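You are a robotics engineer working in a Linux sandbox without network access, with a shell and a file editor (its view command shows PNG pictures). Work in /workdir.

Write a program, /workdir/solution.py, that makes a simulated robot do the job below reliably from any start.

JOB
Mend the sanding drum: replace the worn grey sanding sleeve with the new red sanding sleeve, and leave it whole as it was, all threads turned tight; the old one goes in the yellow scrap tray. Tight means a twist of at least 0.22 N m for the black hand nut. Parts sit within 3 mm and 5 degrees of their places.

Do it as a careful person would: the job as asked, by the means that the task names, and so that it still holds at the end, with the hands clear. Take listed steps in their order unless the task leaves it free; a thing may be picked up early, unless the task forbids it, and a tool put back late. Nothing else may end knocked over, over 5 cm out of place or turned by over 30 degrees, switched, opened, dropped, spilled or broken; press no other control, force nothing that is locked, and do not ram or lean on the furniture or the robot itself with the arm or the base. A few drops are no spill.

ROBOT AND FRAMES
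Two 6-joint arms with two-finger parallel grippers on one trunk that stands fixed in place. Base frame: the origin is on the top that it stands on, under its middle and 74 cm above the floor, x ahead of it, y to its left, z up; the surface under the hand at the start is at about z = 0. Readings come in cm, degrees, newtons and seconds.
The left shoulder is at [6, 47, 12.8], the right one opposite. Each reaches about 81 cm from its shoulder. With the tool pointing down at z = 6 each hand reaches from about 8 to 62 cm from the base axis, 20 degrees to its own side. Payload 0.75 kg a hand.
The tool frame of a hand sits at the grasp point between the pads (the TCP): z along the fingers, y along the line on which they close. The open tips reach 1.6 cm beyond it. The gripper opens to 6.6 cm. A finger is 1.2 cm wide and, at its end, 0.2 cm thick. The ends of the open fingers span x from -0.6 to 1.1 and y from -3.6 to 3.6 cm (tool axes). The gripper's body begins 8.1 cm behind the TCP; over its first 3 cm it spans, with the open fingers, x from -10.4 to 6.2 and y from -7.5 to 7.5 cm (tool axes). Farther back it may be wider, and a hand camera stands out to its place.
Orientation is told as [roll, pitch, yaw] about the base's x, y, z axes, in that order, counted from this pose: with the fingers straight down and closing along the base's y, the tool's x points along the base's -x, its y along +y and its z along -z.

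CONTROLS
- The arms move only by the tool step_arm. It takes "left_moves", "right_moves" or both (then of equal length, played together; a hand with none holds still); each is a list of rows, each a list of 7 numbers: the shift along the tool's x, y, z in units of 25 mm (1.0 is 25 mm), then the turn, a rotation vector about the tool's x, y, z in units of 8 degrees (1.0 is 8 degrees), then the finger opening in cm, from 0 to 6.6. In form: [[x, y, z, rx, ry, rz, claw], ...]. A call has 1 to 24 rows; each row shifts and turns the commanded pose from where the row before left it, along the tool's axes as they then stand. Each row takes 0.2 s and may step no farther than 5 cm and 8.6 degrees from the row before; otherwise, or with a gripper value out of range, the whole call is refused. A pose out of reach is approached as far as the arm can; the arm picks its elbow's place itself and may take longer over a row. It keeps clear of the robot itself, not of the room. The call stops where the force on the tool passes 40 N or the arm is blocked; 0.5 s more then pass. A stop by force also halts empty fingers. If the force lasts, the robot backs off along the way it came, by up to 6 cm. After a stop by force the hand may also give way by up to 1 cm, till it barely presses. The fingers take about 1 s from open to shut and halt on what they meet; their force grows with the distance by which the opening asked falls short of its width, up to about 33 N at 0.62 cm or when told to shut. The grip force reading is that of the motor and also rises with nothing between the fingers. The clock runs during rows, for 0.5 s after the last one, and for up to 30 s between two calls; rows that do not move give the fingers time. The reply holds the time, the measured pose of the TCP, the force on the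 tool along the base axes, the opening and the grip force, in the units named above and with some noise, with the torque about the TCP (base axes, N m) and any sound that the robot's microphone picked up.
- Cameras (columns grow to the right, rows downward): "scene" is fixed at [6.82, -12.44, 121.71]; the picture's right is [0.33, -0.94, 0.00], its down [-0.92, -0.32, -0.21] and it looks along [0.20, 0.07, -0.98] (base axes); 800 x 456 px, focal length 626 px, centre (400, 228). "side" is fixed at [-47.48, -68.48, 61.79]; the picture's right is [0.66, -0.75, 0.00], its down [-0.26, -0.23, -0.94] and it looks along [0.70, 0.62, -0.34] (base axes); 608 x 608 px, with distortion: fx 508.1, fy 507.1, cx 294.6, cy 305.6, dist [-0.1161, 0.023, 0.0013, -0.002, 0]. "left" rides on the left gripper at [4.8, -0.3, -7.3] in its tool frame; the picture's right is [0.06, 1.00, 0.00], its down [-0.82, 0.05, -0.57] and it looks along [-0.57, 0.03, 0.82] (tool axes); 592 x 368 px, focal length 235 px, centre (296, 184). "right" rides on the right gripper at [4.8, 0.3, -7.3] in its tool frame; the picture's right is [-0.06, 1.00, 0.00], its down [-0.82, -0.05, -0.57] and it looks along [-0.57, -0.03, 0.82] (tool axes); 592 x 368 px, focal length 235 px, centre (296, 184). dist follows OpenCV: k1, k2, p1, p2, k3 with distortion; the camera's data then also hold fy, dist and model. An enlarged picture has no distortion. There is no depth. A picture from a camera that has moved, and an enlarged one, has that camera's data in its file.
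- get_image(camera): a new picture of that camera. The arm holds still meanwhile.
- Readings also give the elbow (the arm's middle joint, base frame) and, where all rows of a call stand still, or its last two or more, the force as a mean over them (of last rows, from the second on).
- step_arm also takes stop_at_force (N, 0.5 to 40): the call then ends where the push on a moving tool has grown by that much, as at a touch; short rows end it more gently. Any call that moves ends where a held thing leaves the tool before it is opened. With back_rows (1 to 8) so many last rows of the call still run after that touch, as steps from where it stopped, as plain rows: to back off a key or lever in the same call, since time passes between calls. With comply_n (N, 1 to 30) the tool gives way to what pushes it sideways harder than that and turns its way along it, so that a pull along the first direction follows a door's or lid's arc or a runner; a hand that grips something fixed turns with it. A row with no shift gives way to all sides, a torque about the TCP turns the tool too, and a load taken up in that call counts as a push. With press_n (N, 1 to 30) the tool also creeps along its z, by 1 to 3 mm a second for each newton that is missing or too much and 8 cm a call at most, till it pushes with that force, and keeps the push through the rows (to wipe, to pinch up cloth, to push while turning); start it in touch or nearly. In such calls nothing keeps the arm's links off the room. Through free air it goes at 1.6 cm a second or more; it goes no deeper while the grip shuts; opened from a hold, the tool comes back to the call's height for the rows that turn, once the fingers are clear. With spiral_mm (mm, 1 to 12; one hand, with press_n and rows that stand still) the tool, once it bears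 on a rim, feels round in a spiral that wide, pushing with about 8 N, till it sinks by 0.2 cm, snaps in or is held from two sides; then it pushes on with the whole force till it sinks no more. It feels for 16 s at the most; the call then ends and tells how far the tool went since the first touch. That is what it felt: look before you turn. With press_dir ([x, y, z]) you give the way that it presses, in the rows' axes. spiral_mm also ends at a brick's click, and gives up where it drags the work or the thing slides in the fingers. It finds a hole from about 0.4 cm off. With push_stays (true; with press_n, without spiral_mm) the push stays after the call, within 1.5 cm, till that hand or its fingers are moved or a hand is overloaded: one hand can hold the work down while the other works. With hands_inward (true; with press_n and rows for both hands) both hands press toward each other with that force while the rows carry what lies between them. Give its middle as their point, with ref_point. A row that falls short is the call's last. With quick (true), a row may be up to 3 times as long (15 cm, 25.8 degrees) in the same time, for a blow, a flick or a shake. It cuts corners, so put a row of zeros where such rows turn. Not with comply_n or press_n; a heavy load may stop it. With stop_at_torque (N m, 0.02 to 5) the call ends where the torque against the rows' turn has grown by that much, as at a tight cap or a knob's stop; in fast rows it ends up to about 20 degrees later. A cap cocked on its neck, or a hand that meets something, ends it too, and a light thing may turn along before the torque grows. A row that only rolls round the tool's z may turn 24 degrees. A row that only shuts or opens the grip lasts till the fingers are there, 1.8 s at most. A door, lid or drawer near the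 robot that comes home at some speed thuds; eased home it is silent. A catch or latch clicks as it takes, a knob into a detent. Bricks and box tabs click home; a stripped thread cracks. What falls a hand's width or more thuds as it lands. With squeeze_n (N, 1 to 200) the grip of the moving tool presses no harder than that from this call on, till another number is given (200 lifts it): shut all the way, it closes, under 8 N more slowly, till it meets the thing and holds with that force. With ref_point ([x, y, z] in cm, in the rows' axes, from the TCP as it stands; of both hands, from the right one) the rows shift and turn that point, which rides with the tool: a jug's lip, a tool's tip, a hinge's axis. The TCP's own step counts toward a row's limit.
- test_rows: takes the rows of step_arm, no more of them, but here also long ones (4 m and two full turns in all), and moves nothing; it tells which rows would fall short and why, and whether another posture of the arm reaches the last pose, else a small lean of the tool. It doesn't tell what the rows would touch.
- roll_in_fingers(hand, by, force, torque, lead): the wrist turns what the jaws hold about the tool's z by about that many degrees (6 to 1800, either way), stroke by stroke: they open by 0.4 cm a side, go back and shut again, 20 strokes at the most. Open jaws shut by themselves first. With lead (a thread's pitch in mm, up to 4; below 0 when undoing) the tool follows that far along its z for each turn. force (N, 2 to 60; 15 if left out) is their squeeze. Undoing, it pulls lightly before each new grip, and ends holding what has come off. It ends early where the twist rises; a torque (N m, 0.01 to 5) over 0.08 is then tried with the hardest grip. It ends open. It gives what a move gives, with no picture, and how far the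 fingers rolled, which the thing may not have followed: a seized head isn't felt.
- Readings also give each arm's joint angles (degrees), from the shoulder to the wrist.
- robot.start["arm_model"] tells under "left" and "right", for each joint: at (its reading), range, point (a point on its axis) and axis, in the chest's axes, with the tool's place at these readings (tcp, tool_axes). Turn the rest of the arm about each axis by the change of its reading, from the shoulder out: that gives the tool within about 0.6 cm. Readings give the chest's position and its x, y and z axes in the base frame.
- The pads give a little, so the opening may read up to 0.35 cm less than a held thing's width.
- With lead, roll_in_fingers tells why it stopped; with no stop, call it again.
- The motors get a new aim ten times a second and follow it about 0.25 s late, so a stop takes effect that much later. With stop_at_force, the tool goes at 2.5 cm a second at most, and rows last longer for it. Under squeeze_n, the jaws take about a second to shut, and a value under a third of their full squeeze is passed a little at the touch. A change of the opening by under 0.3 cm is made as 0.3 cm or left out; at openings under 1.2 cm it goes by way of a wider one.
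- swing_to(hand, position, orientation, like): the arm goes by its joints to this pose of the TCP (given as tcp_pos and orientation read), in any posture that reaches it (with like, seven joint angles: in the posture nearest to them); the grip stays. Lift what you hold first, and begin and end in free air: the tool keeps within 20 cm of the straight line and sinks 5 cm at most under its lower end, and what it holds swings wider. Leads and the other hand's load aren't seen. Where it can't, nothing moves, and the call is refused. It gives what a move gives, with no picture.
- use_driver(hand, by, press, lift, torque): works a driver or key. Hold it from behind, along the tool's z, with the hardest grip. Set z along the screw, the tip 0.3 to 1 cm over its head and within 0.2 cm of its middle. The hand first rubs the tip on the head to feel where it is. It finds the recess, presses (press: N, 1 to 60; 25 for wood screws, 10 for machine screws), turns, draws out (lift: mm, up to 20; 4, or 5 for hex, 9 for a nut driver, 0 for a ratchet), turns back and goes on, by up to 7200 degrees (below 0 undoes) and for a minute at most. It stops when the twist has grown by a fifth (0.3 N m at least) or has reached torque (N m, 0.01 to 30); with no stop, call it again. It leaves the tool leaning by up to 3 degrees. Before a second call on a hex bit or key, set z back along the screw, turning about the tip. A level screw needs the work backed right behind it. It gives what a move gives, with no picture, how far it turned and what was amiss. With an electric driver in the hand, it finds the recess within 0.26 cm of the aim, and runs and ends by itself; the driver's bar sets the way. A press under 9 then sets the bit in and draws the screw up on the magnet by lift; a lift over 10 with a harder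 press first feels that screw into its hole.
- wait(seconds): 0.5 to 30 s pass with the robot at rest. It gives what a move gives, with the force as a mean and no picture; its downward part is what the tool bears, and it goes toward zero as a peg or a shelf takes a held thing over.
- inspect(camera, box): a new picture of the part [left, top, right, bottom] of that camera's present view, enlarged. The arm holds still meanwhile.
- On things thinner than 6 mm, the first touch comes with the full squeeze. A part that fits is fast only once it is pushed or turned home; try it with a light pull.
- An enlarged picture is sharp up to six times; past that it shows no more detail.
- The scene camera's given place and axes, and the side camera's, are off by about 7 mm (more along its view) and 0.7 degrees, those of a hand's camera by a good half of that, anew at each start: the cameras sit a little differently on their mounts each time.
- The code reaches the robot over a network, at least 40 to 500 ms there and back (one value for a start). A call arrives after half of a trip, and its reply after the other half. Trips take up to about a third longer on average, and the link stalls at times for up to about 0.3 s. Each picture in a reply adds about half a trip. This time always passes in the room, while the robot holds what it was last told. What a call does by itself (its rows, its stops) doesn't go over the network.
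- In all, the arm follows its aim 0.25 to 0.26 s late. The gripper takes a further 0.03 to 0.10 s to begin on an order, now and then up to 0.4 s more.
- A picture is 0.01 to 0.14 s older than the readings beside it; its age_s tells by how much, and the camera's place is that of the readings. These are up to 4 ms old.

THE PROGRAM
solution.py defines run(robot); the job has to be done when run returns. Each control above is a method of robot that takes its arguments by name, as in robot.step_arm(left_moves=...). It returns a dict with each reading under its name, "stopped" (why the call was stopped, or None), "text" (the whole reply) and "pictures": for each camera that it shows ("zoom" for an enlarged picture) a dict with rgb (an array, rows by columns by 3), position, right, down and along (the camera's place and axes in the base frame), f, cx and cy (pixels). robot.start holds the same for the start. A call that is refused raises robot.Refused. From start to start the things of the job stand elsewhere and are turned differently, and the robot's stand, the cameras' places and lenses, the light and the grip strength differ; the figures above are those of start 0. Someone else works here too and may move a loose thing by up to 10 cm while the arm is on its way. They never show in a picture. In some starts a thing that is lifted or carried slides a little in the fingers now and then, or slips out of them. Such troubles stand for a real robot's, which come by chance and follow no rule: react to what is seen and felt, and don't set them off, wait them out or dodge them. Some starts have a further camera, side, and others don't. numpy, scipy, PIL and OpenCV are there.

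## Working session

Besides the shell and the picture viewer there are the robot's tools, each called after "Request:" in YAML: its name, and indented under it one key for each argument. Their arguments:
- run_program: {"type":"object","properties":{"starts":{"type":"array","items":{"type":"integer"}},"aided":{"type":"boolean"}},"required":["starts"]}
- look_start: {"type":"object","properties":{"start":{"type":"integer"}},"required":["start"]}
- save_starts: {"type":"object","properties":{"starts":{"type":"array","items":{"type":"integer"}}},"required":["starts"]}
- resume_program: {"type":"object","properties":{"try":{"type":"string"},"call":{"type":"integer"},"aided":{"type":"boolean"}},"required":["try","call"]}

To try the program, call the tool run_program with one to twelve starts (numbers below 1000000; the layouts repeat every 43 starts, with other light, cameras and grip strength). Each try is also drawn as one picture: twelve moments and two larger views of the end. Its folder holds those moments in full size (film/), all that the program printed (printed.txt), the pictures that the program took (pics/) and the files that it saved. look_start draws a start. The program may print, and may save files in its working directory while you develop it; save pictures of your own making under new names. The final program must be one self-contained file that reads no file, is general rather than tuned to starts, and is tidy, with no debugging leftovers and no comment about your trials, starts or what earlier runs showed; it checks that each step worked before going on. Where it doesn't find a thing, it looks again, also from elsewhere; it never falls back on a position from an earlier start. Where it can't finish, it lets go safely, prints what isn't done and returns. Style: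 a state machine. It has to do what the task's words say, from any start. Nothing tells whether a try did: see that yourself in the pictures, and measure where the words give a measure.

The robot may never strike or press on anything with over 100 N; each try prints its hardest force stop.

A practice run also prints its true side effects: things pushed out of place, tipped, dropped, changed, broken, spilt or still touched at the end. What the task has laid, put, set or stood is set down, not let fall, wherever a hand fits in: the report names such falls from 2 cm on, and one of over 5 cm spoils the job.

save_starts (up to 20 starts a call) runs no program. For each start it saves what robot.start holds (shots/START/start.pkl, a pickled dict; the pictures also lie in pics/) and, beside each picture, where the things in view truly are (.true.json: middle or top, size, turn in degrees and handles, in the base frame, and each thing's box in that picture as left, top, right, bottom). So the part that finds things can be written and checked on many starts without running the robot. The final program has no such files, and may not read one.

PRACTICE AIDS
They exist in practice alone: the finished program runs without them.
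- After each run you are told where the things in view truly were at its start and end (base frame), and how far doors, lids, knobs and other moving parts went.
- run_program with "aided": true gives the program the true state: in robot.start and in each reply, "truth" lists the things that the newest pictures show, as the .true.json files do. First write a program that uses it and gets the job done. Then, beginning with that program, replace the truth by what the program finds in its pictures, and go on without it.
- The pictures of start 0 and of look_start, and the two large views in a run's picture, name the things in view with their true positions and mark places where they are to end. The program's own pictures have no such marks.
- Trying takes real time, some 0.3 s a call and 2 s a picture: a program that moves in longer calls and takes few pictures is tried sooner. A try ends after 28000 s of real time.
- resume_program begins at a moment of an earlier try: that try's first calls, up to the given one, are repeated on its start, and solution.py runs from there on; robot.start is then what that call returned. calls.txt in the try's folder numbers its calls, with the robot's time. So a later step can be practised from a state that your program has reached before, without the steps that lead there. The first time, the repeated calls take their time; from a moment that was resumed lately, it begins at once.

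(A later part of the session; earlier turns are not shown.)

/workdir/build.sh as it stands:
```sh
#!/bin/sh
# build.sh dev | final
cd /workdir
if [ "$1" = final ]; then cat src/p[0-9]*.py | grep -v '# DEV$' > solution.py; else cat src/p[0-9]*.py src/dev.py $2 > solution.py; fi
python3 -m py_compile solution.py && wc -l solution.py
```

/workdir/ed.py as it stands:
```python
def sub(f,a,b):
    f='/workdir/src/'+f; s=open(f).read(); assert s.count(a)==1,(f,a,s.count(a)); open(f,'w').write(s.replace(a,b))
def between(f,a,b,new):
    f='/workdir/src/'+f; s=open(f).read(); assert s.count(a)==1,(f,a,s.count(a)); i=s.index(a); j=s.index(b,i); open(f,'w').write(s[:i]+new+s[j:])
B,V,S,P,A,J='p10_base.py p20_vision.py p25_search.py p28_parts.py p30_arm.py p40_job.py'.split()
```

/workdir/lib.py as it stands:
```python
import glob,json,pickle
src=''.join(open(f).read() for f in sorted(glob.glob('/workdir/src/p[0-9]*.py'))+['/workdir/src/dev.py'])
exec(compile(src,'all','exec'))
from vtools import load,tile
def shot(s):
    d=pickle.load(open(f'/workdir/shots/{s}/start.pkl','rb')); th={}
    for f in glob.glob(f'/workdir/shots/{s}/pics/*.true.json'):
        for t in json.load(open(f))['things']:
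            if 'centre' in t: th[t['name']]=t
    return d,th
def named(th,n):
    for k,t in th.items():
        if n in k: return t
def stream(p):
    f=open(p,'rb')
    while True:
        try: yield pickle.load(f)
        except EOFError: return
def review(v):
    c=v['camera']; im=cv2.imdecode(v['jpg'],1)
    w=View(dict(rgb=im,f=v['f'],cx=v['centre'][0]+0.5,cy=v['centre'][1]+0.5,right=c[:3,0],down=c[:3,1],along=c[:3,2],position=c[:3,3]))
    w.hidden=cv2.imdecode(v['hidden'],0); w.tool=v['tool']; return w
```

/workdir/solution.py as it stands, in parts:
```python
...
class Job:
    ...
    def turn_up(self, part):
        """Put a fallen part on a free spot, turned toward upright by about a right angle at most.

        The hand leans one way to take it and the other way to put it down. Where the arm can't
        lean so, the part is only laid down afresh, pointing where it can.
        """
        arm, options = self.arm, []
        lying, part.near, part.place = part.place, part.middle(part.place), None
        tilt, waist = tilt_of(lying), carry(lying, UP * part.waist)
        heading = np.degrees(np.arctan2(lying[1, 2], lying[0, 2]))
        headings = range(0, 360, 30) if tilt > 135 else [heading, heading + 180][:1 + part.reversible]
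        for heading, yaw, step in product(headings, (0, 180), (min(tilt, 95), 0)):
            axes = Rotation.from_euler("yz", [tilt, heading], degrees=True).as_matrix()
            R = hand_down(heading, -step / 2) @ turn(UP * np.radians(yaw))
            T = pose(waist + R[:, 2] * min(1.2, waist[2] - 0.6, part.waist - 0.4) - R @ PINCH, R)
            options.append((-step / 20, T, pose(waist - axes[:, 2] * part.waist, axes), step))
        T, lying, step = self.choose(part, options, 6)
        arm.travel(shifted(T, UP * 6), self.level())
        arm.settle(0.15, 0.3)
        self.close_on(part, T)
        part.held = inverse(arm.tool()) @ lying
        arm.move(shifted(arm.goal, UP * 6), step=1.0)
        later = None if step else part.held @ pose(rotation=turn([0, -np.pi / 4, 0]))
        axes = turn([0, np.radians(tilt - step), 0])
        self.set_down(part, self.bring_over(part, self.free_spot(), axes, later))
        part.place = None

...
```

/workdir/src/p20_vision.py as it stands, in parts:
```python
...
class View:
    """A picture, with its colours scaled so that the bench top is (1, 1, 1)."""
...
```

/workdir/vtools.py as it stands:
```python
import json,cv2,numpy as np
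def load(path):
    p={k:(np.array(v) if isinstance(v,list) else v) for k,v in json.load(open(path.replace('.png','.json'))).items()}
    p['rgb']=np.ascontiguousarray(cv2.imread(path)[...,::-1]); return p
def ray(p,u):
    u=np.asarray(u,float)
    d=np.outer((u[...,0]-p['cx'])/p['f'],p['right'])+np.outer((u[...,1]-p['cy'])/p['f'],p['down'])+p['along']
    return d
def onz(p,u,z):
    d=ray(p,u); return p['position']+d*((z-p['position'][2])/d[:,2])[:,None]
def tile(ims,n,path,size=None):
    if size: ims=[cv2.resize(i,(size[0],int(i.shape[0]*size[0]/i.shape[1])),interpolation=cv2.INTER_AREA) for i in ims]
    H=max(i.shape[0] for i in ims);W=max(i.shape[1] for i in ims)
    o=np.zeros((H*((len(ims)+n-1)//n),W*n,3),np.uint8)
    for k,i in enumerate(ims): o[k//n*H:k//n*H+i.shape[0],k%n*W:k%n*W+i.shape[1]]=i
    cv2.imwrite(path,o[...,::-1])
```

```bash
cd /workdir && python3 stats.py 024 | cut -c1-900; for s in 110 102; do echo == $s; grep -E '^# (state|TROUBLE|LOST|sight|plan|put|cal)' runs/024_start$s/trace.txt | cut -c1-150 | awk '/state park_flange/{p=1} /state scrap/{p=0} p' | head -60; done; grep '^# cal' runs/024_start110/trace.txt
```

```text
102 TROUBLE stood on rim; !203 'stopped in row 7 (left hand): the held thing left the tool; the commanded pose is now the measured one']; TROUBLE park_flange the arm stopped: stopped in row 7 (left hand): the held thing left the tool; the commanded; LOST flange [33.25 26.87  6.4 ]; TROUBLE stood on rim; !354 'stopped in row 9 (left hand): the held thing left the tool; the commanded pose is now the measured one']; TROUBLE park_flange the arm stopped: stopped in row 9 (left hand): the held thing left the tool; the commanded; LOST flange [32.87 28.08  7.42]; TROUBLE stood on rim; !517 'stopped in row 4 (left hand): the held thing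 left the tool; the commanded pose is now the measured one']; TROUBLE park_flange the arm stopped: stopped in row 4 (left hand): the held thing left the tool; the commanded; LOST flange [33.57 35.71 10.72]; TROUBLE stood on rim
110 TROUBLE stood on rim; TROUBLE fit_flange the flange isn't as it was
('held', 'flange') 23 q low [(0.76, '110'), (0.78, '110'), (0.78, '110'), (0.79, '102'), (0.79, '110')] med 0.88 maxerr [0.27 0.13 0.16] 102 tilt 1.0
('held', 'new sleeve') 8 q low [(0.85, '102'), (0.86, '110'), (0.86, '110'), (0.87, '102'), (0.87, '110')] med 0.87 maxerr [0.31 0.16 0.07] 102 tilt 1.0
('held', 'nut') 12 q low [(0.94, '110'), (0.98, '102'), (0.98, '102'), (0.98, '110'), (0.98, '110')] med 1.0 maxerr [0.29 0.11 0.13] 102 tilt 1.0
('held', 'worn sleeve') 4 q low [(0.86, '102'), (0.86, '102'), (0.87, '110'), (0.93, '110')] med 0.86 maxerr [0.31 0.08 0.06] 102 tilt 1.0
('on', 'flange') 4 q low [(0.79, '102'), (0.79, '110'), (0.82, '110'), (0.84, '102')] med 0.8 maxerr [0.25 0.11 0.2 ] 102 tilt 0.0
('on', 'new sleeve') 2 q low [(0.8, '102'), (0.9, '110')] med 0.85 maxerr [0.25 0.12 0.13] 102 tilt 0.0
('on', 'nut') 8 q low [(0.96, '110'), (0.98, '102'), (1.0, '102'), (1.0, '102'), (1.0, '102')] med 1.0 maxerr [0.29 0.15 0.1 ] 102 tilt 0.0
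('on', 'worn sleeve') 2 q low [(0.87, '102'), (0.91, '110')] med 0.89 maxerr [0.3  0.12 0.06] 102 tilt 0.0
('sight', 'flange') 54 q low [(0.09, '110'), (0.21, '102'), (0.23, '102'), (0.23, '102'), (0.25, '102')] med 0.7 maxerr [0.33 0.24 0.23] 102 tilt 1.0
('sight', 'new sleeve') 6 q low [(0.75, '110'), (0.84, '102'), (0.84, '110'), (0.87, '102'), (0.93, '102')] med 0.86 maxerr [0.39 0.12 0.1 ] 102 tilt 0.0
('sight', 'nut') 2 q low [(0.77, '110'), (0.95, '102')] med 0.86 maxerr [0.16 0.15 0.04] 102 tilt 0.0
== 110
# state park_flange
# plan flange 0.0 9.8 [43. 11. 93. -0. 76. -1.]
# plan flange 0.0 4.0 [64. 27. 93. -0. 59. -1.]
# put 0.10651490368985139
# plan flange 0 4.2 [ 83.  27. 107. -58.  56. 120.]
# plan flange 0.0 2.1 [ 78.  45.  69.   0. 111.  -1.]
# put 0.17612058661740493
# TROUBLE stood on rim
# sight 0.72 flange [14.61 10.26  2.45] 91.0 | true [14.5, 10.4, 2.4] 90 
# sight 0.61 flange [14.64 10.3   2.52] 91.0 | true [14.5, 10.4, 2.4] 90 
# plan flange -4.5 2.8 [ 77.  46.  68.  -0. 111.  -1.]
# plan flange 0.2 2.1 [ 76.  18. 125. -88.  29. 120.]
# put 0.19103609729546278
# sight 0.88 flange [26.06  6.57  0.59] 0.0 | true [25.9, 6.7, 0.6] 0 
# sight 0.88 flange [26.08  6.58  0.59] 0.0 | true [25.9, 6.7, 0.6] 0 
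# plan flange 0.0 4.1 [64. 28. 92. -0. 61. -1.]
# sight 0.70 flange [26.02  6.62  0.6 ] 0.0 | true [25.9, 6.7, 0.6] 0 
# plan flange 0.0 3.9 [63. 28. 93.  0. 60. -1.]
# put 0.11272610609164291
== 102
# state park_flange
# plan flange 0.0 9.4 [52. 12. 91.  1. 77.  1.]
# plan flange 1.0 2.3 [  22.    4.  129.    1.   48. -149.]
# put 0.012955333391950097
# plan flange 0 0.4 [ -6.   3. 152.  87.  41.  38.]
# plan flange 1.0 0.9 [ 56.  -0. 146. -89.  33. 130.]
# put 0.10296875183581111
# TROUBLE stood on rim
# sight 0.38 flange [34.37 26.14  2.54] 86.0 | true [33.3, 26.2, 2.4] 90 
# sight 0.27 flange [28.35 23.64  2.51] 89.0 | true [33.3, 26.2, 2.4] 90 
# sight 0.34 flange [56.38 25.47  2.56] 90.0 | true [33.3, 26.2, 2.4] 90 
# sight 0.38 flange [40.79 20.85  2.57] 93.0 | true [33.3, 26.2, 2.4] 90 
# sight 0.34 flange [34.67 23.58  2.52] 90.0 | true [33.3, 26.2, 2.4] 90 
# sight 0.25 flange [28.4  23.78  2.51] 89.0 | true [33.3, 26.2, 2.4] 90 
# sight 0.31 flange [39.81 24.3   2.44] 90.0 | true [33.3, 26.2, 2.4] 90 
# sight 0.23 flange [32.93 33.04  2.55] 89.0 | true [33.3, 26.2, 2.4] 90 
# sight 0.21 flange [27.3  26.5   2.56] 88.0 | true [33.3, 26.2, 2.4] 90 
# sight 0.32 flange [30.5  23.97  2.59] 89.0 | true [33.3, 26.2, 2.4] 90 
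# sight 0.40 flange [49.5  39.15  2.56] 87.0 | true [33.3, 26.2, 2.4] 90 
# sight 0.59 flange [33.48 26.44  2.52] 90.0 | true [33.3, 26.2, 2.4] 90 
# sight 0.58 flange [33.51 26.29  2.57] 89.0 | true [33.3, 26.2, 2.4] 90 
# plan flange -4.5 1.0 [ 53.  -1. 147. -96.  28. 130.]
# TROUBLE park_flange the arm stopped: stopped in row 7 (left hand): the held thing left the tool; the commanded pose is now the measured one
# LOST flange [33.25 26.87  6.4 ]
# state park_flange
# sight 0.59 flange [32.84 27.09  2.63] 91.0 | true [32.6, 26.9, 2.4] 90 
# sight 0.58 flange [32.87 27.02  2.58] 89.0 | true [32.6, 26.9, 2.4] 90 
# plan flange 0.0 2.3 [  37.    6.  121.    1.   54. -156.]
# plan flange 0.8 0.6 [ -9.   7. 140.  62.  55.  44.]
# put 0.05879255209438217
# sight 0.87 flange [33.93 35.93  2.54] 91.0 | true [33.7, 35.7, 2.4] 90 
# sight 0.73 flange [33.96 35.88  2.48] 90.0 | true [33.7, 35.7, 2.4] 90 
# plan flange -4.5 0.9 [  -8.    5.  140.   62.   55. -133.]
# plan flange 0.4 -0.2 [ -9.  10. 140.  64.  53.  40.]
# put 0.07500546089997995
# sight 0.75 flange [33.89 35.72  0.57] 0.0 | true [33.6, 35.6, 0.6] 0 
# sight 0.71 flange [33.91 35.72  0.62] 0.0 | true [33.6, 35.6, 0.6] 0 
# plan flange 0.8 2.3 [ 26.  -1. 136. -11.  36.  45.]
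# sight 0.75 flange [33.63 35.6   0.78] 0.0 | true [33.6, 35.6, 0.6] 0 
# plan flange 0.2 2.6 [ 27.  -1. 137. -12.  36.  46.]
# put 0.07115126055123033
# plan flange 0 0.4 [ -6.   3. 152.  87.  41.  38.]
# plan flange 0.8 0.9 [ 63.   9. 132. -60.  55. 132.]
# put 0.6564486974867654
# TROUBLE stood on rim
# sight 0.73 flange [33.1  27.65  2.59] 89.0 | true [32.9, 27.5, 2.4] 90 
# sight 0.72 flange [33.12 27.6   2.51] 89.0 | true [32.9, 27.5, 2.4] 90 
# plan flange -4.5 0.9 [ 62.   9. 133. -60.  54. 132.]
# TROUBLE park_flange the arm stopped: stopped in row 9 (left hand): the held thing left the tool; the commanded pose is now the measured one
# LOST flange [32.87 28.08  7.42]
# state park_flange
# sight 0.67 flange [32.12 28.51  2.61] 89.0 | true [31.9, 28.4, 2.4] 90 
# sight 0.73 flange [32.16 28.44  2.55] 90.0 | true [31.9, 28.4, 2.4] 90 
# plan flange -4.5 0.9 [ 63.   7. 136. -60.  55. 134.]
# plan flange 0.4 -0.2 [ -9.  10. 140.  63.  53.  40.]
# put 0.015648860986825497
# sight 0.76 flange [33.95 35.68  0.57] 0.0 | true [33.7, 35.5, 0.6] 0 
# sight 0.76 flange [33.98 35.63  0.59] 0.0 | true [33.7, 35.5, 0.6] 0 
# plan flange 0.8 2.3 [ 26.  -0. 136. -11.  36.  45.]
# sight 0.77 flange [33.87 35.56  0.63] 0.0 | true [33.7, 35.5, 0.6] 0 
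# cal 0.8 1 [-0.08 -0.11 -0.14  0.08 -0.22  0.49] [35.98 19.61  0.  ]
# cal 0.8 2 [-0.1  -0.01 -0.29  0.19  0.05  0.3 ] [35.91 19.61  0.  ]
# cal 0.86 3 [-0.06  0.02 -0.5   0.17  0.26  0.76] [35.88 19.64  0.  ]
# cal 0.89 4 [-0.04 -0.25  0.22  0.18 -0.2   0.93] [35.8 19.7  0. ]
# cal 0.86 5 [-0.04  0.06 -0.    0.17 -0.28  0.95] [35.92 19.61  0.  ]
# cal 0.89 6 [-0.04  0.24 -0.14  0.17 -0.31  0.91] [35.97 19.55  0.  ]
# cal 0.99 7 [-0.04  0.21 -0.25  0.17 -0.16  0.91] [35.95 19.57  0.  ]
# cal 0.88 8 [-0.04  0.22 -0.27  0.17 -0.14  0.93] [35.95 19.57  0.  ]
```

```bash
cd /workdir && python3 - <<'E'
from ed import *
sub(J,'part.waist - 0.4)','part.waist - 0.2)')
E
./build.sh final && grep -nE 'trace|SPY|compare|DEV|spy' solution.py; awk 'length>110{print FILENAME": "FNR": "length}' solution.py; python3 -m pyflakes solution.py 2>&1 | head; python3 - <<'E'
import re
s=open('/workdir/solution.py').read()
names=set(re.findall(r'^def (\w+)|^    def (\w+)',s,re.M)); names={a or b for a,b in names}
names|=set(re.findall(r'\b[A-Z][A-Z_]{2,}\b',s))
print([n for n in names if len(re.findall(r'\b'+n+r'\b',s))<2])
E
```

```text
1482 solution.py
solution.py: 266: 111
solution.py: 1164: 111
solution.py: 1265: 117
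python3.13: No module named pyflakes
['BORDER_REPLICATE', 'INTER_LINEAR', 'BORDER_CONSTANT', 'INTER_AREA', 'INTER_NEAREST']
```

Request:
run_program:
  starts: [112,113]

```text
start 112: the program ran to its end; ended at 773 s after 454 calls; force stops 0; side effects: none; picture: runs/025_start112/film.png
truly, at the start (base frame, cm): new red sanding sleeve middle [31.3, 1.6, 3.8], turned 49.0 degrees; aluminium drum flange middle [30.8, 14.7, 12.7], turned -90.0 degrees; black hand nut middle [30.8, 14.7, 15.0], turned -90.0 degrees; worn grey sanding sleeve middle [30.8, 14.7, 8.4], turned -90.0 degrees; yellow scrap tray top [30.1, 30.1, 0.4], turned -72.0 degrees; yellow scrap tray middle [30.1, 30.1, 1.8], turned -72.0 degrees; leaflet middle [54.2, -44.8, 13.3], turned -90.0 degrees; leaflet middle [50.4, 14.9, 13.3], turned -89.0 degrees; cork backing block middle [21.8, -21.8, 1.5], turned -90.0 degrees; turned cherry bowl middle [34.8, -16.3, 2.8], turned -90.0 degrees
truly, at the end (base frame, cm): new red sanding sleeve middle [30.9, 14.6, 8.3], turned 57.0 degrees; aluminium drum flange middle [30.8, 14.6, 12.7], turned -89.0 degrees; black hand nut middle [30.8, 14.7, 14.9], turned 154.0 degrees; worn grey sanding sleeve middle [30.2, 30.2, 4.2], turned -73.0 degrees; yellow scrap tray top [30.1, 30.1, 0.4], turned -72.0 degrees; yellow scrap tray middle [30.1, 30.1, 1.8], turned -72.0 degrees; leaflet middle [54.2, -44.8, 13.3], turned -90.0 degrees; leaflet middle [50.4, 14.9, 13.3], turned -89.0 degrees; cork backing block middle [21.8, -21.8, 1.5], turned -90.0 degrees; turned cherry bowl middle [34.8, -16.3, 2.8], turned -90.0 degrees
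fit_flange: the flange doesn't go on
fit_nut: the nut isn't as it was
The drum has its new sleeve, the nut is tight and the old sleeve is in the tray.

start 113: the program ran to its end; ended at 730 s after 441 calls; force stops 0; side effects: none; picture: runs/025_start113/film.png
truly, at the start (base frame, cm): new red sanding sleeve middle [19.0, 9.6, 3.8], turned -85.0 degrees; aluminium drum flange middle [40.8, 14.7, 12.7], turned -90.0 degrees; black hand nut middle [40.8, 14.7, 15.0], turned -90.0 degrees; worn grey sanding sleeve middle [40.8, 14.7, 8.4], turned -90.0 degrees; yellow scrap tray top [34.4, 31.2, 0.4], turned -117.0 degrees; yellow scrap tray middle [34.4, 31.2, 1.8], turned -117.0 degrees; cork backing block middle [31.8, -21.8, 1.5], turned -90.0 degrees; leaflet middle [56.6, 21.7, 13.3], turned -90.0 degrees; leaflet middle [64.2, -44.8, 13.3], turned -90.0 degrees
truly, at the end (base frame, cm): new red sanding sleeve middle [40.8, 14.6, 8.4], turned -57.0 degrees; aluminium drum flange middle [40.9, 14.7, 12.7], turned -88.0 degrees; black hand nut middle [40.8, 14.7, 14.9], turned 140.0 degrees; worn grey sanding sleeve middle [34.3, 31.2, 4.2], turned -76.0 degrees; yellow scrap tray middle [34.4, 31.2, 1.8], turned -117.0 degrees; leaflet middle [56.6, 21.7, 13.3], turned -90.0 degrees; cork backing block middle [31.8, -21.8, 1.5], turned -90.0 degrees; leaflet middle [64.2, -44.8, 13.3], turned -90.0 degrees
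The drum has its new sleeve, the nut is tight and the old sleeve is in the tray.
```

```bash
cd /workdir && cp solution.py final_v1.py && ./build.sh dev
```

```text
1550 solution.py
```

Request:
run_program:
  starts: [112,114,115,116,117,118,119,120,121,122,123,124]
  aided: true

```text
start 112: the program ran to its end; ended at 687 s after 394 calls; force stops 0; side effects: none; picture: runs/026_start112/film.png
truly, at the start (base frame, cm): new red sanding sleeve middle [31.3, 1.6, 3.8], turned 49.0 degrees; aluminium drum flange middle [30.8, 14.7, 12.7], turned -90.0 degrees; black hand nut middle [30.8, 14.7, 15.0], turned -90.0 degrees; worn grey sanding sleeve middle [30.8, 14.7, 8.4], turned -90.0 degrees; yellow scrap tray top [30.1, 30.1, 0.4], turned -72.0 degrees; yellow scrap tray middle [30.1, 30.1, 1.8], turned -72.0 degrees; leaflet middle [54.2, -44.8, 13.3], turned -90.0 degrees; leaflet middle [50.4, 14.9, 13.3], turned -89.0 degrees; cork backing block middle [21.8, -21.8, 1.5], turned -90.0 degrees; turned cherry bowl middle [34.8, -16.3, 2.8], turned -90.0 degrees
truly, at the end (base frame, cm): new red sanding sleeve middle [30.9, 14.6, 8.4], turned 58.0 degrees; aluminium drum flange middle [30.8, 14.6, 12.7], turned -89.0 degrees; black hand nut middle [30.8, 14.7, 14.9], turned 155.0 degrees; worn grey sanding sleeve middle [30.0, 30.2, 4.2], turned -73.0 degrees; yellow scrap tray top [30.1, 30.1, 0.4], turned -72.0 degrees; yellow scrap tray middle [30.1, 30.1, 1.8], turned -72.0 degrees; leaflet middle [54.2, -44.8, 13.3], turned -90.0 degrees; leaflet middle [50.4, 14.9, 13.3], turned -89.0 degrees; cork backing block middle [21.8, -21.8, 1.5], turned -90.0 degrees; turned cherry bowl middle [34.8, -16.3, 2.8],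 turned -90.0 degrees
The drum has its new sleeve, the nut is tight and the old sleeve is in the tray.

start 114: the program ran to its end; ended at 775 s after 453 calls; force stops 0; side effects: none; picture: runs/026_start114/film.png
truly, at the start (base frame, cm): new red sanding sleeve middle [13.3, 6.1, 3.8], turned -105.0 degrees; aluminium drum flange middle [30.8, 14.7, 12.7], turned -90.0 degrees; black hand nut middle [30.8, 14.7, 15.0], turned -90.0 degrees; worn grey sanding sleeve middle [30.8, 14.7, 8.4], turned -90.0 degrees; yellow scrap tray top [28.5, 34.4, 0.4], turned -105.0 degrees; yellow scrap tray middle [28.5, 34.4, 1.8], turned -105.0 degrees; leaflet middle [54.2, -44.8, 13.3], turned -90.0 degrees; leaflet middle [49.5, 23.6, 13.3], turned -90.0 degrees; cork backing block middle [21.8, -21.8, 1.5], turned -90.0 degrees; turned cherry bowl middle [34.8, -16.3, 2.8], turned -90.0 degrees
truly, at the end (base frame, cm): new red sanding sleeve middle [30.7, 14.8, 8.4], turned 22.0 degrees; aluminium drum flange middle [30.9, 14.7, 12.7], turned -89.0 degrees; black hand nut middle [30.8, 14.7, 14.9], turned 154.0 degrees; worn grey sanding sleeve middle [28.7, 34.7, 4.2], turned -68.0 degrees; yellow scrap tray top [28.5, 34.4, 0.4], turned -105.0 degrees; yellow scrap tray middle [28.5, 34.4, 1.8], turned -105.0 degrees; leaflet middle [49.5, 23.6, 13.3], turned -90.0 degrees; leaflet middle [54.2, -44.8, 13.3], turned -90.0 degrees; cork backing block middle [21.8, -21.8, 1.5], turned -90.0 degrees; turned cherry bowl middle [34.8, -16.3, 2.8], turned -90.0 degrees
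fit_new_sleeve: the new sleeve isn't as it was
The drum has its new sleeve, the nut is tight and the old sleeve is in the tray.

start 115: the program ran to its end; ended at 782 s after 497 calls; force stops 0; side effects: none; picture: runs/026_start115/film.png
truly, at the start (base frame, cm): new red sanding sleeve middle [33.5, 1.0, 3.8], turned -7.0 degrees; aluminium drum flange middle [35.8, 14.7, 12.7], turned -90.0 degrees; black hand nut middle [35.8, 14.7, 15.0], turned -90.0 degrees; worn grey sanding sleeve middle [35.8, 14.7, 8.4], turned -90.0 degrees; yellow scrap tray top [19.7, 18.6, 0.4], turned -74.0 degrees; leaflet middle [53.6, 30.1, 13.3], turned -82.0 degrees; yellow scrap tray middle [19.7, 18.6, 1.8], turned -74.0 degrees; leaflet middle [59.2, -44.8, 13.3], turned -90.0 degrees; cork backing block middle [26.8, -21.8, 1.5], turned -90.0 degrees; turned cherry bowl middle [39.8, -16.3, 2.8], turned -90.0 degrees
truly, at the end (base frame, cm): new red sanding sleeve middle [35.8, 14.6, 8.4], turned 3.0 degrees; aluminium drum flange middle [35.8, 14.6, 12.7], turned 97.0 degrees; black hand nut middle [35.8, 14.7, 14.9], turned 152.0 degrees; worn grey sanding sleeve middle [19.6, 18.4, 4.2], turned -108.0 degrees; yellow scrap tray middle [19.7, 18.6, 1.8], turned -74.0 degrees; leaflet middle [59.2, -44.8, 13.3], turned -90.0 degrees; cork backing block middle [26.8, -21.8, 1.5], turned -90.0 degrees; leaflet middle [53.6, 30.1, 13.3], turned -82.0 degrees; turned cherry bowl middle [39.8, -16.3, 2.8], turned -90.0 degrees
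fit_flange: the flange doesn't go on
fit_flange: the flange doesn't go on
The drum has its new sleeve, the nut is tight and the old sleeve is in the tray.

start 116: the program ran to its end; ended at 730 s after 438 calls; force stops 0; side effects: none; picture: runs/026_start116/film.png
truly, at the start (base frame, cm): new red sanding sleeve middle [33.6, -2.8, 3.8], turned 111.0 degrees; aluminium drum flange middle [35.8, 14.7, 12.7], turned -90.0 degrees; black hand nut middle [35.8, 14.7, 15.0], turned -90.0 degrees; worn grey sanding sleeve middle [35.8, 14.7, 8.4], turned -90.0 degrees; yellow scrap tray top [30.4, 31.4, 0.4], turned -110.0 degrees; yellow scrap tray middle [30.4, 31.4, 1.8], turned -110.0 degrees; leaflet middle [58.3, 26.1, 13.3], turned -91.0 degrees; leaflet middle [59.2, -44.8, 13.3], turned -90.0 degrees; cork backing block middle [26.8, -21.8, 1.5], turned -90.0 degrees; turned cherry bowl middle [39.8, -16.3, 2.8], turned -90.0 degrees
truly, at the end (base frame, cm): new red sanding sleeve middle [35.8, 14.6, 8.3], turned -146.0 degrees; aluminium drum flange middle [35.7, 14.7, 12.7], turned -84.0 degrees; black hand nut middle [35.8, 14.7, 14.9], turned -22.0 degrees; worn grey sanding sleeve middle [30.2, 31.5, 4.2], turned -77.0 degrees; yellow scrap tray top [30.4, 31.4, 0.4], turned -110.0 degrees; yellow scrap tray middle [30.4, 31.4, 1.8], turned -110.0 degrees; leaflet middle [59.2, -44.8, 13.3], turned -90.0 degrees; leaflet middle [58.3, 26.1, 13.3], turned -91.0 degrees; cork backing block middle [26.8, -21.8, 1.5], turned -90.0 degrees; turned cherry bowl middle [39.8, -16.3, 2.8], turned -90.0 degrees
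fit_nut: the nut isn't as it was
The drum has its new sleeve, the nut is tight and the old sleeve is in the tray.

start 117: the program ran to its end; ended at 176 s after 91 calls; force stops 0; side effects: none; picture: runs/026_start117/film.png
truly, at the start (base frame, cm): new red sanding sleeve middle [33.3, 5.6, 3.8], turned -58.0 degrees; aluminium drum flange middle [25.8, 19.7, 12.7], turned -90.0 degrees; black hand nut middle [25.8, 19.7, 15.0], turned -90.0 degrees; worn grey sanding sleeve middle [25.8, 19.7, 8.4], turned -90.0 degrees; yellow scrap tray top [24.5, 33.5, 0.4], turned -80.0 degrees; leaflet middle [49.2, -39.8, 13.3], turned -90.0 degrees; leaflet middle [49.1, 27.2, 13.3], turned -88.0 degrees; yellow scrap tray middle [24.5, 33.5, 1.8], turned -80.0 degrees
truly, at the end (base frame, cm): new red sanding sleeve middle [33.3, 5.6, 3.8], turned -58.0 degrees; aluminium drum flange middle [25.8, 19.7, 12.7], turned -90.0 degrees; black hand nut middle [25.8, 19.7, 15.0], turned -90.0 degrees; worn grey sanding sleeve middle [25.8, 19.7, 8.4], turned -90.0 degrees; yellow scrap tray top [24.5, 33.5, 0.4], turned -80.0 degrees; yellow scrap tray middle [24.5, 33.5, 1.8], turned -80.0 degrees; leaflet middle [49.1, 27.2, 13.3], turned -88.0 degrees; leaflet middle [49.2, -39.8, 13.3], turned -90.0 degrees; turned cherry bowl middle [29.8, -11.3, 2.8], turned -90.0 degrees
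find_drum: the hand's camera doesn't show the fingers clearly
find_drum: the hand's camera doesn't show the fingers clearly
find_drum: the hand's camera doesn't show the fingers clearly
find_drum: the hand's camera doesn't show the fingers clearly
find_drum: the hand's camera doesn't show the fingers clearly
find_drum: the hand's camera doesn't show the fingers clearly
Not done: find drum, unscrew nut, park nut, park flange, scrap old sleeve, fit new sleeve, fit flange, fit nut, screw nut down, tighten nut, inspect work

start 118: the program ran to its end; ended at 990 s after 532 calls; force stops 0; side effects: none; picture: runs/026_start118/film.png
truly, at the start (base frame, cm): new red sanding sleeve middle [24.4, 2.7, 3.8], turned 149.0 degrees; aluminium drum flange middle [30.8, 14.7, 12.7], turned -90.0 degrees; black hand nut middle [30.8, 14.7, 15.0], turned -90.0 degrees; worn grey sanding sleeve middle [30.8, 14.7, 8.4], turned -90.0 degrees; yellow scrap tray top [21.5, 32.6, 0.4], turned -100.0 degrees; leaflet middle [51.1, 24.9, 13.3], turned -97.0 degrees; yellow scrap tray middle [21.5, 32.6, 1.8], turned -100.0 degrees; leaflet middle [54.2, -44.8, 13.3], turned -90.0 degrees; cork backing block middle [21.8, -21.8, 1.5], turned -90.0 degrees; turned cherry bowl middle [34.8, -16.3, 2.8], turned -90.0 degrees
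truly, at the end (base frame, cm): new red sanding sleeve middle [30.8, 14.7, 8.4], turned 165.0 degrees; aluminium drum flange middle [30.8, 14.7, 12.7], turned -89.0 degrees; black hand nut middle [30.8, 14.7, 14.9], turned -49.0 degrees; worn grey sanding sleeve middle [23.2, 31.0, 4.2], turned -81.0 degrees; yellow scrap tray middle [21.5, 32.6, 1.8], turned -100.0 degrees; leaflet middle [54.2, -44.8, 13.3], turned -90.0 degrees; leaflet middle [51.1, 24.9, 13.3], turned -97.0 degrees; cork backing block middle [21.8, -21.8, 1.5], turned -90.0 degrees; turned cherry bowl middle [34.8, -16.3, 2.8], turned -90.0 degrees
fit_nut: the nut isn't as it was
fit_nut: the nut isn't as it was
The drum has its new sleeve, the nut is tight and the old sleeve is in the tray.

start 119: the program ran to its end; ended at 708 s after 427 calls; force stops 0; side effects: none; picture: runs/026_start119/film.png
truly, at the start (base frame, cm): new red sanding sleeve middle [46.0, 4.1, 3.8], turned 19.0 degrees; aluminium drum flange middle [40.8, 19.7, 12.7], turned -90.0 degrees; black hand nut middle [40.8, 19.7, 15.0], turned -90.0 degrees; worn grey sanding sleeve middle [40.8, 19.7, 8.4], turned -90.0 degrees; yellow scrap tray top [35.1, 36.3, 0.4], turned -119.0 degrees; yellow scrap tray middle [35.1, 36.3, 1.8], turned -119.0 degrees; leaflet middle [64.2, -39.8, 13.3], turned -90.0 degrees; cork backing block middle [31.8, -16.8, 1.5], turned -90.0 degrees
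truly, at the end (base frame, cm): new red sanding sleeve middle [40.9, 19.7, 8.4], turned 35.0 degrees; aluminium drum flange middle [40.9, 19.7, 12.7], turned -90.0 degrees; black hand nut middle [40.8, 19.7, 14.9], turned 156.0 degrees; worn grey sanding sleeve middle [35.2, 36.3, 4.2], turned -72.0 degrees; yellow scrap tray middle [35.1, 36.3, 1.8], turned -119.0 degrees; leaflet middle [64.2, -39.8, 13.3], turned -90.0 degrees; cork backing block middle [31.8, -16.8, 1.5], turned -90.0 degrees
The drum has its new sleeve, the nut is tight and the old sleeve is in the tray.

start 120: the program ran to its end; ended at 849 s after 452 calls; force stops 0; side effects: none; picture: runs/026_start120/film.png
truly, at the start (base frame, cm): new red sanding sleeve middle [38.6, 11.2, 3.8], turned -87.0 degrees; aluminium drum flange middle [30.8, 14.7, 12.7], turned -90.0 degrees; black hand nut middle [30.8, 14.7, 15.0], turned -90.0 degrees; worn grey sanding sleeve middle [30.8, 14.7, 8.4], turned -90.0 degrees; yellow scrap tray top [18.2, 31.6, 0.4], turned -55.0 degrees; yellow scrap tray middle [18.2, 31.6, 1.8], turned -55.0 degrees; leaflet middle [54.2, -44.8, 13.3], turned -90.0 degrees; leaflet middle [53.8, 22.1, 13.3], turned -88.0 degrees; cork backing block middle [21.8, -21.8, 1.5], turned -90.0 degrees; turned cherry bowl middle [34.8, -16.3, 2.8], turned -90.0 degrees
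truly, at the end (base frame, cm): new red sanding sleeve middle [30.9, 14.8, 8.3], turned 58.0 degrees; aluminium drum flange middle [30.9, 14.7, 12.7], turned -89.0 degrees; black hand nut middle [30.8, 14.7, 14.9], turned 103.0 degrees; worn grey sanding sleeve middle [19.6, 30.3, 4.2], turned -90.0 degrees; yellow scrap tray top [18.2, 31.5, 0.4], turned -55.0 degrees; yellow scrap tray middle [18.2, 31.5, 1.8], turned -55.0 degrees; leaflet middle [54.2, -44.8, 13.3], turned -90.0 degrees; leaflet middle [53.8, 22.1, 13.3], turned -88.0 degrees; cork backing block middle [21.8, -21.8, 1.5], turned -90.0 degrees; turned cherry bowl middle [34.8, -16.3, 2.8], turned -90.0 degrees
fit_nut: the nut isn't as it was
fit_nut: the hand rests on something
The drum has its new sleeve, the nut is tight and the old sleeve is in the tray.

start 121: the program ran to its end; ended at 143 s after 87 calls; force stops 0; side effects: none; picture: runs/026_start121/film.png
truly, at the start (base frame, cm): new red sanding sleeve middle [32.8, 0.8, 3.8], turned 137.0 degrees; aluminium drum flange middle [30.8, 14.7, 12.7], turned -90.0 degrees; black hand nut middle [30.8, 14.7, 15.0], turned -90.0 degrees; worn grey sanding sleeve middle [30.8, 14.7, 8.4], turned -90.0 degrees; yellow scrap tray top [28.6, 35.6, 0.4], turned -112.0 degrees; yellow scrap tray middle [28.6, 35.6, 1.8], turned -112.0 degrees; leaflet middle [54.2, -44.8, 13.3], turned -90.0 degrees; leaflet middle [51.6, 19.7, 13.3], turned -87.0 degrees; cork backing block middle [21.8, -21.8, 1.5], turned -90.0 degrees; turned cherry bowl middle [34.8, -16.3, 2.8], turned -90.0 degrees
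truly, at the end (base frame, cm): new red sanding sleeve middle [32.8, 0.8, 3.8], turned 137.0 degrees; aluminium drum flange middle [30.8, 14.7, 12.7], turned -90.0 degrees; black hand nut middle [30.8, 14.7, 15.0], turned -90.0 degrees; worn grey sanding sleeve middle [30.8, 14.7, 8.4], turned -90.0 degrees; yellow scrap tray top [28.6, 35.6, 0.4], turned -112.0 degrees; leaflet middle [51.6, 19.7, 13.3], turned -87.0 degrees; yellow scrap tray middle [28.6, 35.6, 1.8], turned -112.0 degrees; leaflet middle [54.2, -44.8, 13.3], turned -90.0 degrees; cork backing block middle [21.8, -21.8, 1.5], turned -90.0 degrees; turned cherry bowl middle [34.8, -16.3, 2.8], turned -90.0 degrees
find_drum: the hand's camera doesn't show the fingers clearly
find_drum: the hand's camera doesn't show the fingers clearly
find_drum: the hand's camera doesn't show the fingers clearly
find_drum: the hand's camera doesn't show the fingers clearly
find_drum: the hand's camera doesn't show the fingers clearly
find_drum: the hand's camera doesn't show the fingers clearly
Not done: find drum, unscrew nut, park nut, park flange, scrap old sleeve, fit new sleeve, fit flange, fit nut, screw nut down, tighten nut, inspect work

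start 122: the program ran to its end; ended at 677 s after 423 calls; force stops 1, the hardest at 51 N; side effects: none; picture: runs/026_start122/film.png
truly, at the start (base frame, cm): new red sanding sleeve middle [14.4, 0.6, 3.8], turned 111.0 degrees; aluminium drum flange middle [30.8, 14.7, 12.7], turned -90.0 degrees; black hand nut middle [30.8, 14.7, 15.0], turned -90.0 degrees; worn grey sanding sleeve middle [30.8, 14.7, 8.4], turned -90.0 degrees; yellow scrap tray top [34.3, 34.6, 0.4], turned -74.0 degrees; yellow scrap tray middle [34.3, 34.6, 1.8], turned -74.0 degrees; leaflet middle [54.2, -44.8, 13.3], turned -90.0 degrees; cork backing block middle [21.8, -21.8, 1.5], turned -90.0 degrees; leaflet middle [55.0, 18.0, 13.3], turned -91.0 degrees; turned cherry bowl middle [34.8, -16.3, 2.8], turned -90.0 degrees
truly, at the end (base frame, cm): new red sanding sleeve middle [30.8, 14.7, 8.4], turned -160.0 degrees; aluminium drum flange middle [30.9, 14.7, 12.7], turned -56.0 degrees; black hand nut middle [30.8, 14.7, 14.9], turned 134.0 degrees; worn grey sanding sleeve middle [34.3, 34.8, 4.2], turned -61.0 degrees; yellow scrap tray top [34.3, 34.6, 0.4], turned -74.0 degrees; yellow scrap tray middle [34.3, 34.6, 1.8], turned -74.0 degrees; leaflet middle [54.2, -44.8, 13.3], turned -90.0 degrees; leaflet middle [54.7, 17.7, 13.3], turned -90.0 degrees; cork backing block middle [21.8, -21.8, 1.5], turned -90.0 degrees; turned cherry bowl middle [34.8, -16.3, 2.8], turned -90.0 degrees
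park_flange: the arm stopped: stopped in row 2 (left hand): the force on the tool passed its limit at 51 N (the readings are from after the stop); the commanded pose is now the measured one
The drum has its new sleeve, the nut is tight and the old sleeve is in the tray.

start 123: the program ran to its end; ended at 806 s after 484 calls; force stops 0; side effects: none; picture: runs/026_start123/film.png
truly, at the start (base frame, cm): new red sanding sleeve middle [32.1, 2.9, 3.8], turned -28.0 degrees; aluminium drum flange middle [30.8, 14.7, 12.7], turned -90.0 degrees; black hand nut middle [30.8, 14.7, 15.0], turned -90.0 degrees; worn grey sanding sleeve middle [30.8, 14.7, 8.4], turned -90.0 degrees; yellow scrap tray top [14.3, 28.0, 0.4], turned -83.0 degrees; leaflet middle [50.5, 32.7, 13.3], turned -80.0 degrees; leaflet middle [54.2, -44.8, 13.3], turned -90.0 degrees; cork backing block middle [21.8, -21.8, 1.5], turned -90.0 degrees; yellow scrap tray middle [14.3, 28.0, 1.8], turned -83.0 degrees; turned cherry bowl middle [34.8, -16.3, 2.8], turned -90.0 degrees
truly, at the end (base frame, cm): new red sanding sleeve middle [30.9, 14.6, 8.3], turned -21.0 degrees; aluminium drum flange middle [30.8, 14.7, 12.7], turned 91.0 degrees; black hand nut middle [30.8, 14.7, 14.9], turned 139.0 degrees; worn grey sanding sleeve middle [15.2, 25.9, 4.2], turned -107.0 degrees; yellow scrap tray top [14.3, 28.0, 0.4], turned -83.0 degrees; yellow scrap tray middle [14.3, 28.0, 1.8], turned -83.0 degrees; leaflet middle [54.2, -44.8, 13.3], turned -90.0 degrees; cork backing block middle [21.8, -21.8, 1.5], turned -90.0 degrees; leaflet middle [50.5, 32.7, 13.3], turned -80.0 degrees; turned cherry bowl middle [34.8, -16.3, 2.8], turned -90.0 degrees
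fit_flange: the flange doesn't go on
fit_flange: the flange doesn't go on
fit_nut: the nut isn't as it was
The drum has its new sleeve, the nut is tight and the old sleeve is in the tray.

start 124: the program ran to its end; ended at 783 s after 430 calls; force stops 0; side effects: none; picture: runs/026_start124/film.png
truly, at the start (base frame, cm): new red sanding sleeve middle [35.0, 2.0, 3.8], turned -152.0 degrees; aluminium drum flange middle [30.8, 14.7, 12.7], turned -90.0 degrees; black hand nut middle [30.8, 14.7, 15.0], turned -90.0 degrees; worn grey sanding sleeve middle [30.8, 14.7, 8.4], turned -90.0 degrees; yellow scrap tray top [21.6, 30.5, 0.4], turned -69.0 degrees; leaflet middle [54.2, -44.8, 13.3], turned -90.0 degrees; yellow scrap tray middle [21.6, 30.5, 1.8], turned -69.0 degrees; cork backing block middle [21.8, -21.8, 1.5], turned -90.0 degrees; leaflet middle [53.0, 22.1, 13.3], turned -92.0 degrees; turned cherry bowl middle [34.8, -16.3, 2.8], turned -90.0 degrees
truly, at the end (base frame, cm): new red sanding sleeve middle [30.8, 14.7, 8.3], turned -150.0 degrees; aluminium drum flange middle [30.9, 14.7, 12.7], turned -93.0 degrees; black hand nut middle [30.8, 14.7, 14.9], turned 85.0 degrees; worn grey sanding sleeve middle [22.5, 29.4, 4.2], turned -85.0 degrees; yellow scrap tray top [21.6, 30.5, 0.4], turned -69.0 degrees; yellow scrap tray middle [21.6, 30.5, 1.8], turned -69.0 degrees; leaflet middle [54.2, -44.8, 13.3], turned -90.0 degrees; leaflet middle [53.0, 22.1, 13.3], turned -92.0 degrees; cork backing block middle [21.8, -21.8, 1.5], turned -90.0 degrees; turned cherry bowl middle [34.8, -16.3, 2.8], turned -90.0 degrees
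The drum has its new sleeve, the nut is tight and the old sleeve is in the tray.
```

```bash
cd /workdir && python3 stats.py 026 | cut -c1-420; grep -h '^# fingers' runs/026_start117/trace.txt runs/026_start121/trace.txt | cut -c1-16 | tr '\n' ' '; echo; grep -h '^# fingers' runs/02[0-6]_start*/trace.txt | cut -c11-14 | sort | tr '\n' ' '; ls runs/026_start117/pics | head -12; ls runs/026_start121/pics | head -12
```

```text
112 
114 TROUBLE fit_new_sleeve the new sleeve isn't as it was
115 TROUBLE fit_flange the flange doesn't go on; TROUBLE fit_flange the flange doesn't go on
116 TROUBLE fit_nut the nut isn't as it was
117 TROUBLE find_drum the hand's camera doesn't show the fingers clearly; TROUBLE find_drum the hand's camera doesn't show the fingers clearly; TROUBLE find_drum the hand's camera doesn't show the fingers clearly; TROUBLE find_drum the hand's camera doesn't show the fingers clearly; TROUBLE find_drum the hand's camera doesn't show the fingers clearly; TROUBLE find_drum the hand's camera doesn't show the fingers clear
118 TROUBLE fit_nut the nut isn't as it was; TROUBLE fit_nut the nut isn't as it was
119 slide nut -0.44 0deg
120 slide flange -0.3 -1deg; TROUBLE fit_nut the nut isn't as it was; TROUBLE fit_nut the hand rests on something
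121 TROUBLE find_drum the hand's camera doesn't show the fingers clearly; TROUBLE find_drum the hand's camera doesn't show the fingers clearly; TROUBLE find_drum the hand's camera doesn't show the fingers clearly; TROUBLE find_drum the hand's camera doesn't show the fingers clearly; TROUBLE find_drum the hand's camera doesn't show the fingers clearly; TROUBLE find_drum the hand's camera doesn't show the fingers clear
122 !124 'stops so far: 1, the hardest at 51 N', 'stopped in row 2 (left hand): the force on the tool passed its limit at 51 N (the readings are from after the; TROUBLE park_flange the arm stopped: stopped in row 2 (left hand): the force on the tool passed its limit at 5; !125 'stops so far: 1, the hardest at 51 N']; !126 'stops so far: 1, the hardest at 51 N']; !127 'stops so far: 1, the hardest at 51 N']; !128 'sto
123 TROUBLE fit_flange the flange doesn't go on; TROUBLE fit_flange the flange doesn't go on; TROUBLE fit_nut the nut isn't as it was
124 
('held', 'flange') 73 q low [(0.65, '112'), (0.66, '118'), (0.68, '122'), (0.69, '123'), (0.71, '116')] med 0.85 maxerr [0.87 1.11 0.25] 115 tilt 3.0
('held', 'new sleeve') 40 q low [(0.69, '114'), (0.74, '122'), (0.79, '124'), (0.8, '122'), (0.8, '123')] med 0.88 maxerr [0.67 1.08 0.14] 115 tilt 1.0
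('held', 'nut') 60 q low [(0.65, '120'), (0.78, '116'), (0.86, '112'), (0.89, '120'), (0.91, '112')] med 0.98 maxerr [0.73 1.11 0.16] 115 tilt 1.0
('held', 'worn sleeve') 20 q low [(0.69, '123'), (0.69, '123'), (0.85, '112'), (0.86, '115'), (0.86, '116')] med 0.89 maxerr [0.65 1.06 0.13] 115 tilt 2.0
('on', 'flange') 20 q low [(0.71, '120'), (0.77, '115'), (0.78, '119'), (0.8, '119'), (0.81, '112')] med 0.82 maxerr [0.7  1.07 0.2 ] 115 tilt 0.0
('on', 'new sleeve') 11 q low [(0.0, '118'), (0.8, '112'), (0.83, '123'), (0.85, '118'), (0.9, '115')] med 0.9 maxerr [0.6  1.07 0.17] 115 tilt 0.0
('on', 'nut') 40 q low [(0.83, '120'), (0.87, '124'), (0.94, '119'), (0.95, '124'), (0.96, '116')] med 1.0 maxerr [0.62 1.13 0.11] 115 tilt 0.0
('on', 'worn sleeve') 10 q low [(0.85, '114'), (0.85, '119'), (0.86, '112'), (0.86, '118'), (0.88, '116')] med 0.88 maxerr [0.6  1.11 0.11] 115 tilt 0.0
('sight', 'flange') 10 q low [(0.61, '120'), (0.65, '114'), (0.71, '123'), (0.73, '122'), (0.81, '116')] med 0.82 maxerr [0.93 0.79 0.23] 120 tilt 0.0
('sight', 'new sleeve') 37 q low [(0.0, '114'), (0.01, '118'), (0.02, '118'), (0.02, '118'), (0.04, '118')] med 0.9 maxerr [0.73 1.15 0.17] 115 tilt 0.0
('sight', 'nut') 30 q low [(0.02, '120'), (0.04, '116'), (0.05, '118'), (0.05, '123'), (0.55, '118')] med 0.82 maxerr [0.73 1.   0.17] 115 tilt 64.0
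# fingers 0.5 # fingers 0.4833 # fingers 0.5 # fingers 0.4833 # fingers 0.4666 # fingers 0.4833 # fingers 0.3620 # fingers 0.4137 # fingers 0.3620 # fingers 0.3448 # fingers 0.3965 # fingers 0.3965 
0.34 0.36 0.36 0.39 0.39 0.41 0.46 0.48 0.48 0.48 0.5 0.5 0.81 0.85 0.86 0.91 0.91 0.91 0.91 0.93 0.93 0.95 0.96 0.96 0.96 0.96 0.98 0.98 0.98 0.98 0.98 0.98 0.98 1.0 1.0 1.0 1.0 1.0 1.0 1.0 1.0 1.0 1.0 1.0 1.0 1.0 1.0 1.0 1.0 1.0 1.0 1.0 1.0 1.0 000_left.json
000_left.png
000_right.json
000_right.png
000_scene.json
000_scene.png
000_side.json
000_side.png
004_zoom.json
004_zoom.png
006_zoom.json
006_zoom.png
000_left.json
000_left.png
000_right.json
000_right.png
000_scene.json
000_scene.png
000_side.json
000_side.png
004_zoom.json
004_zoom.png
006_zoom.json
006_zoom.png
```

```bash
cd /workdir && cat > t_fing.py <<'E'
from lib import *
import sys
ims=[]
for d in ['runs/026_start117','runs/026_start121','runs/026_start119']:
    fs=sorted(glob.glob(d+'/pics/*zoom.png'))[:4]
    vs=[View(load(f)) for f in fs]
    ims+= [v.rgb for v in vs]+[np.clip(np.max([v.image for v in vs],0)*150,0,255).astype(np.uint8)]
tile(ims,5,'viz/a.png',(380,0))
E
python3 t_fing.py
```

```text
(no output)
```

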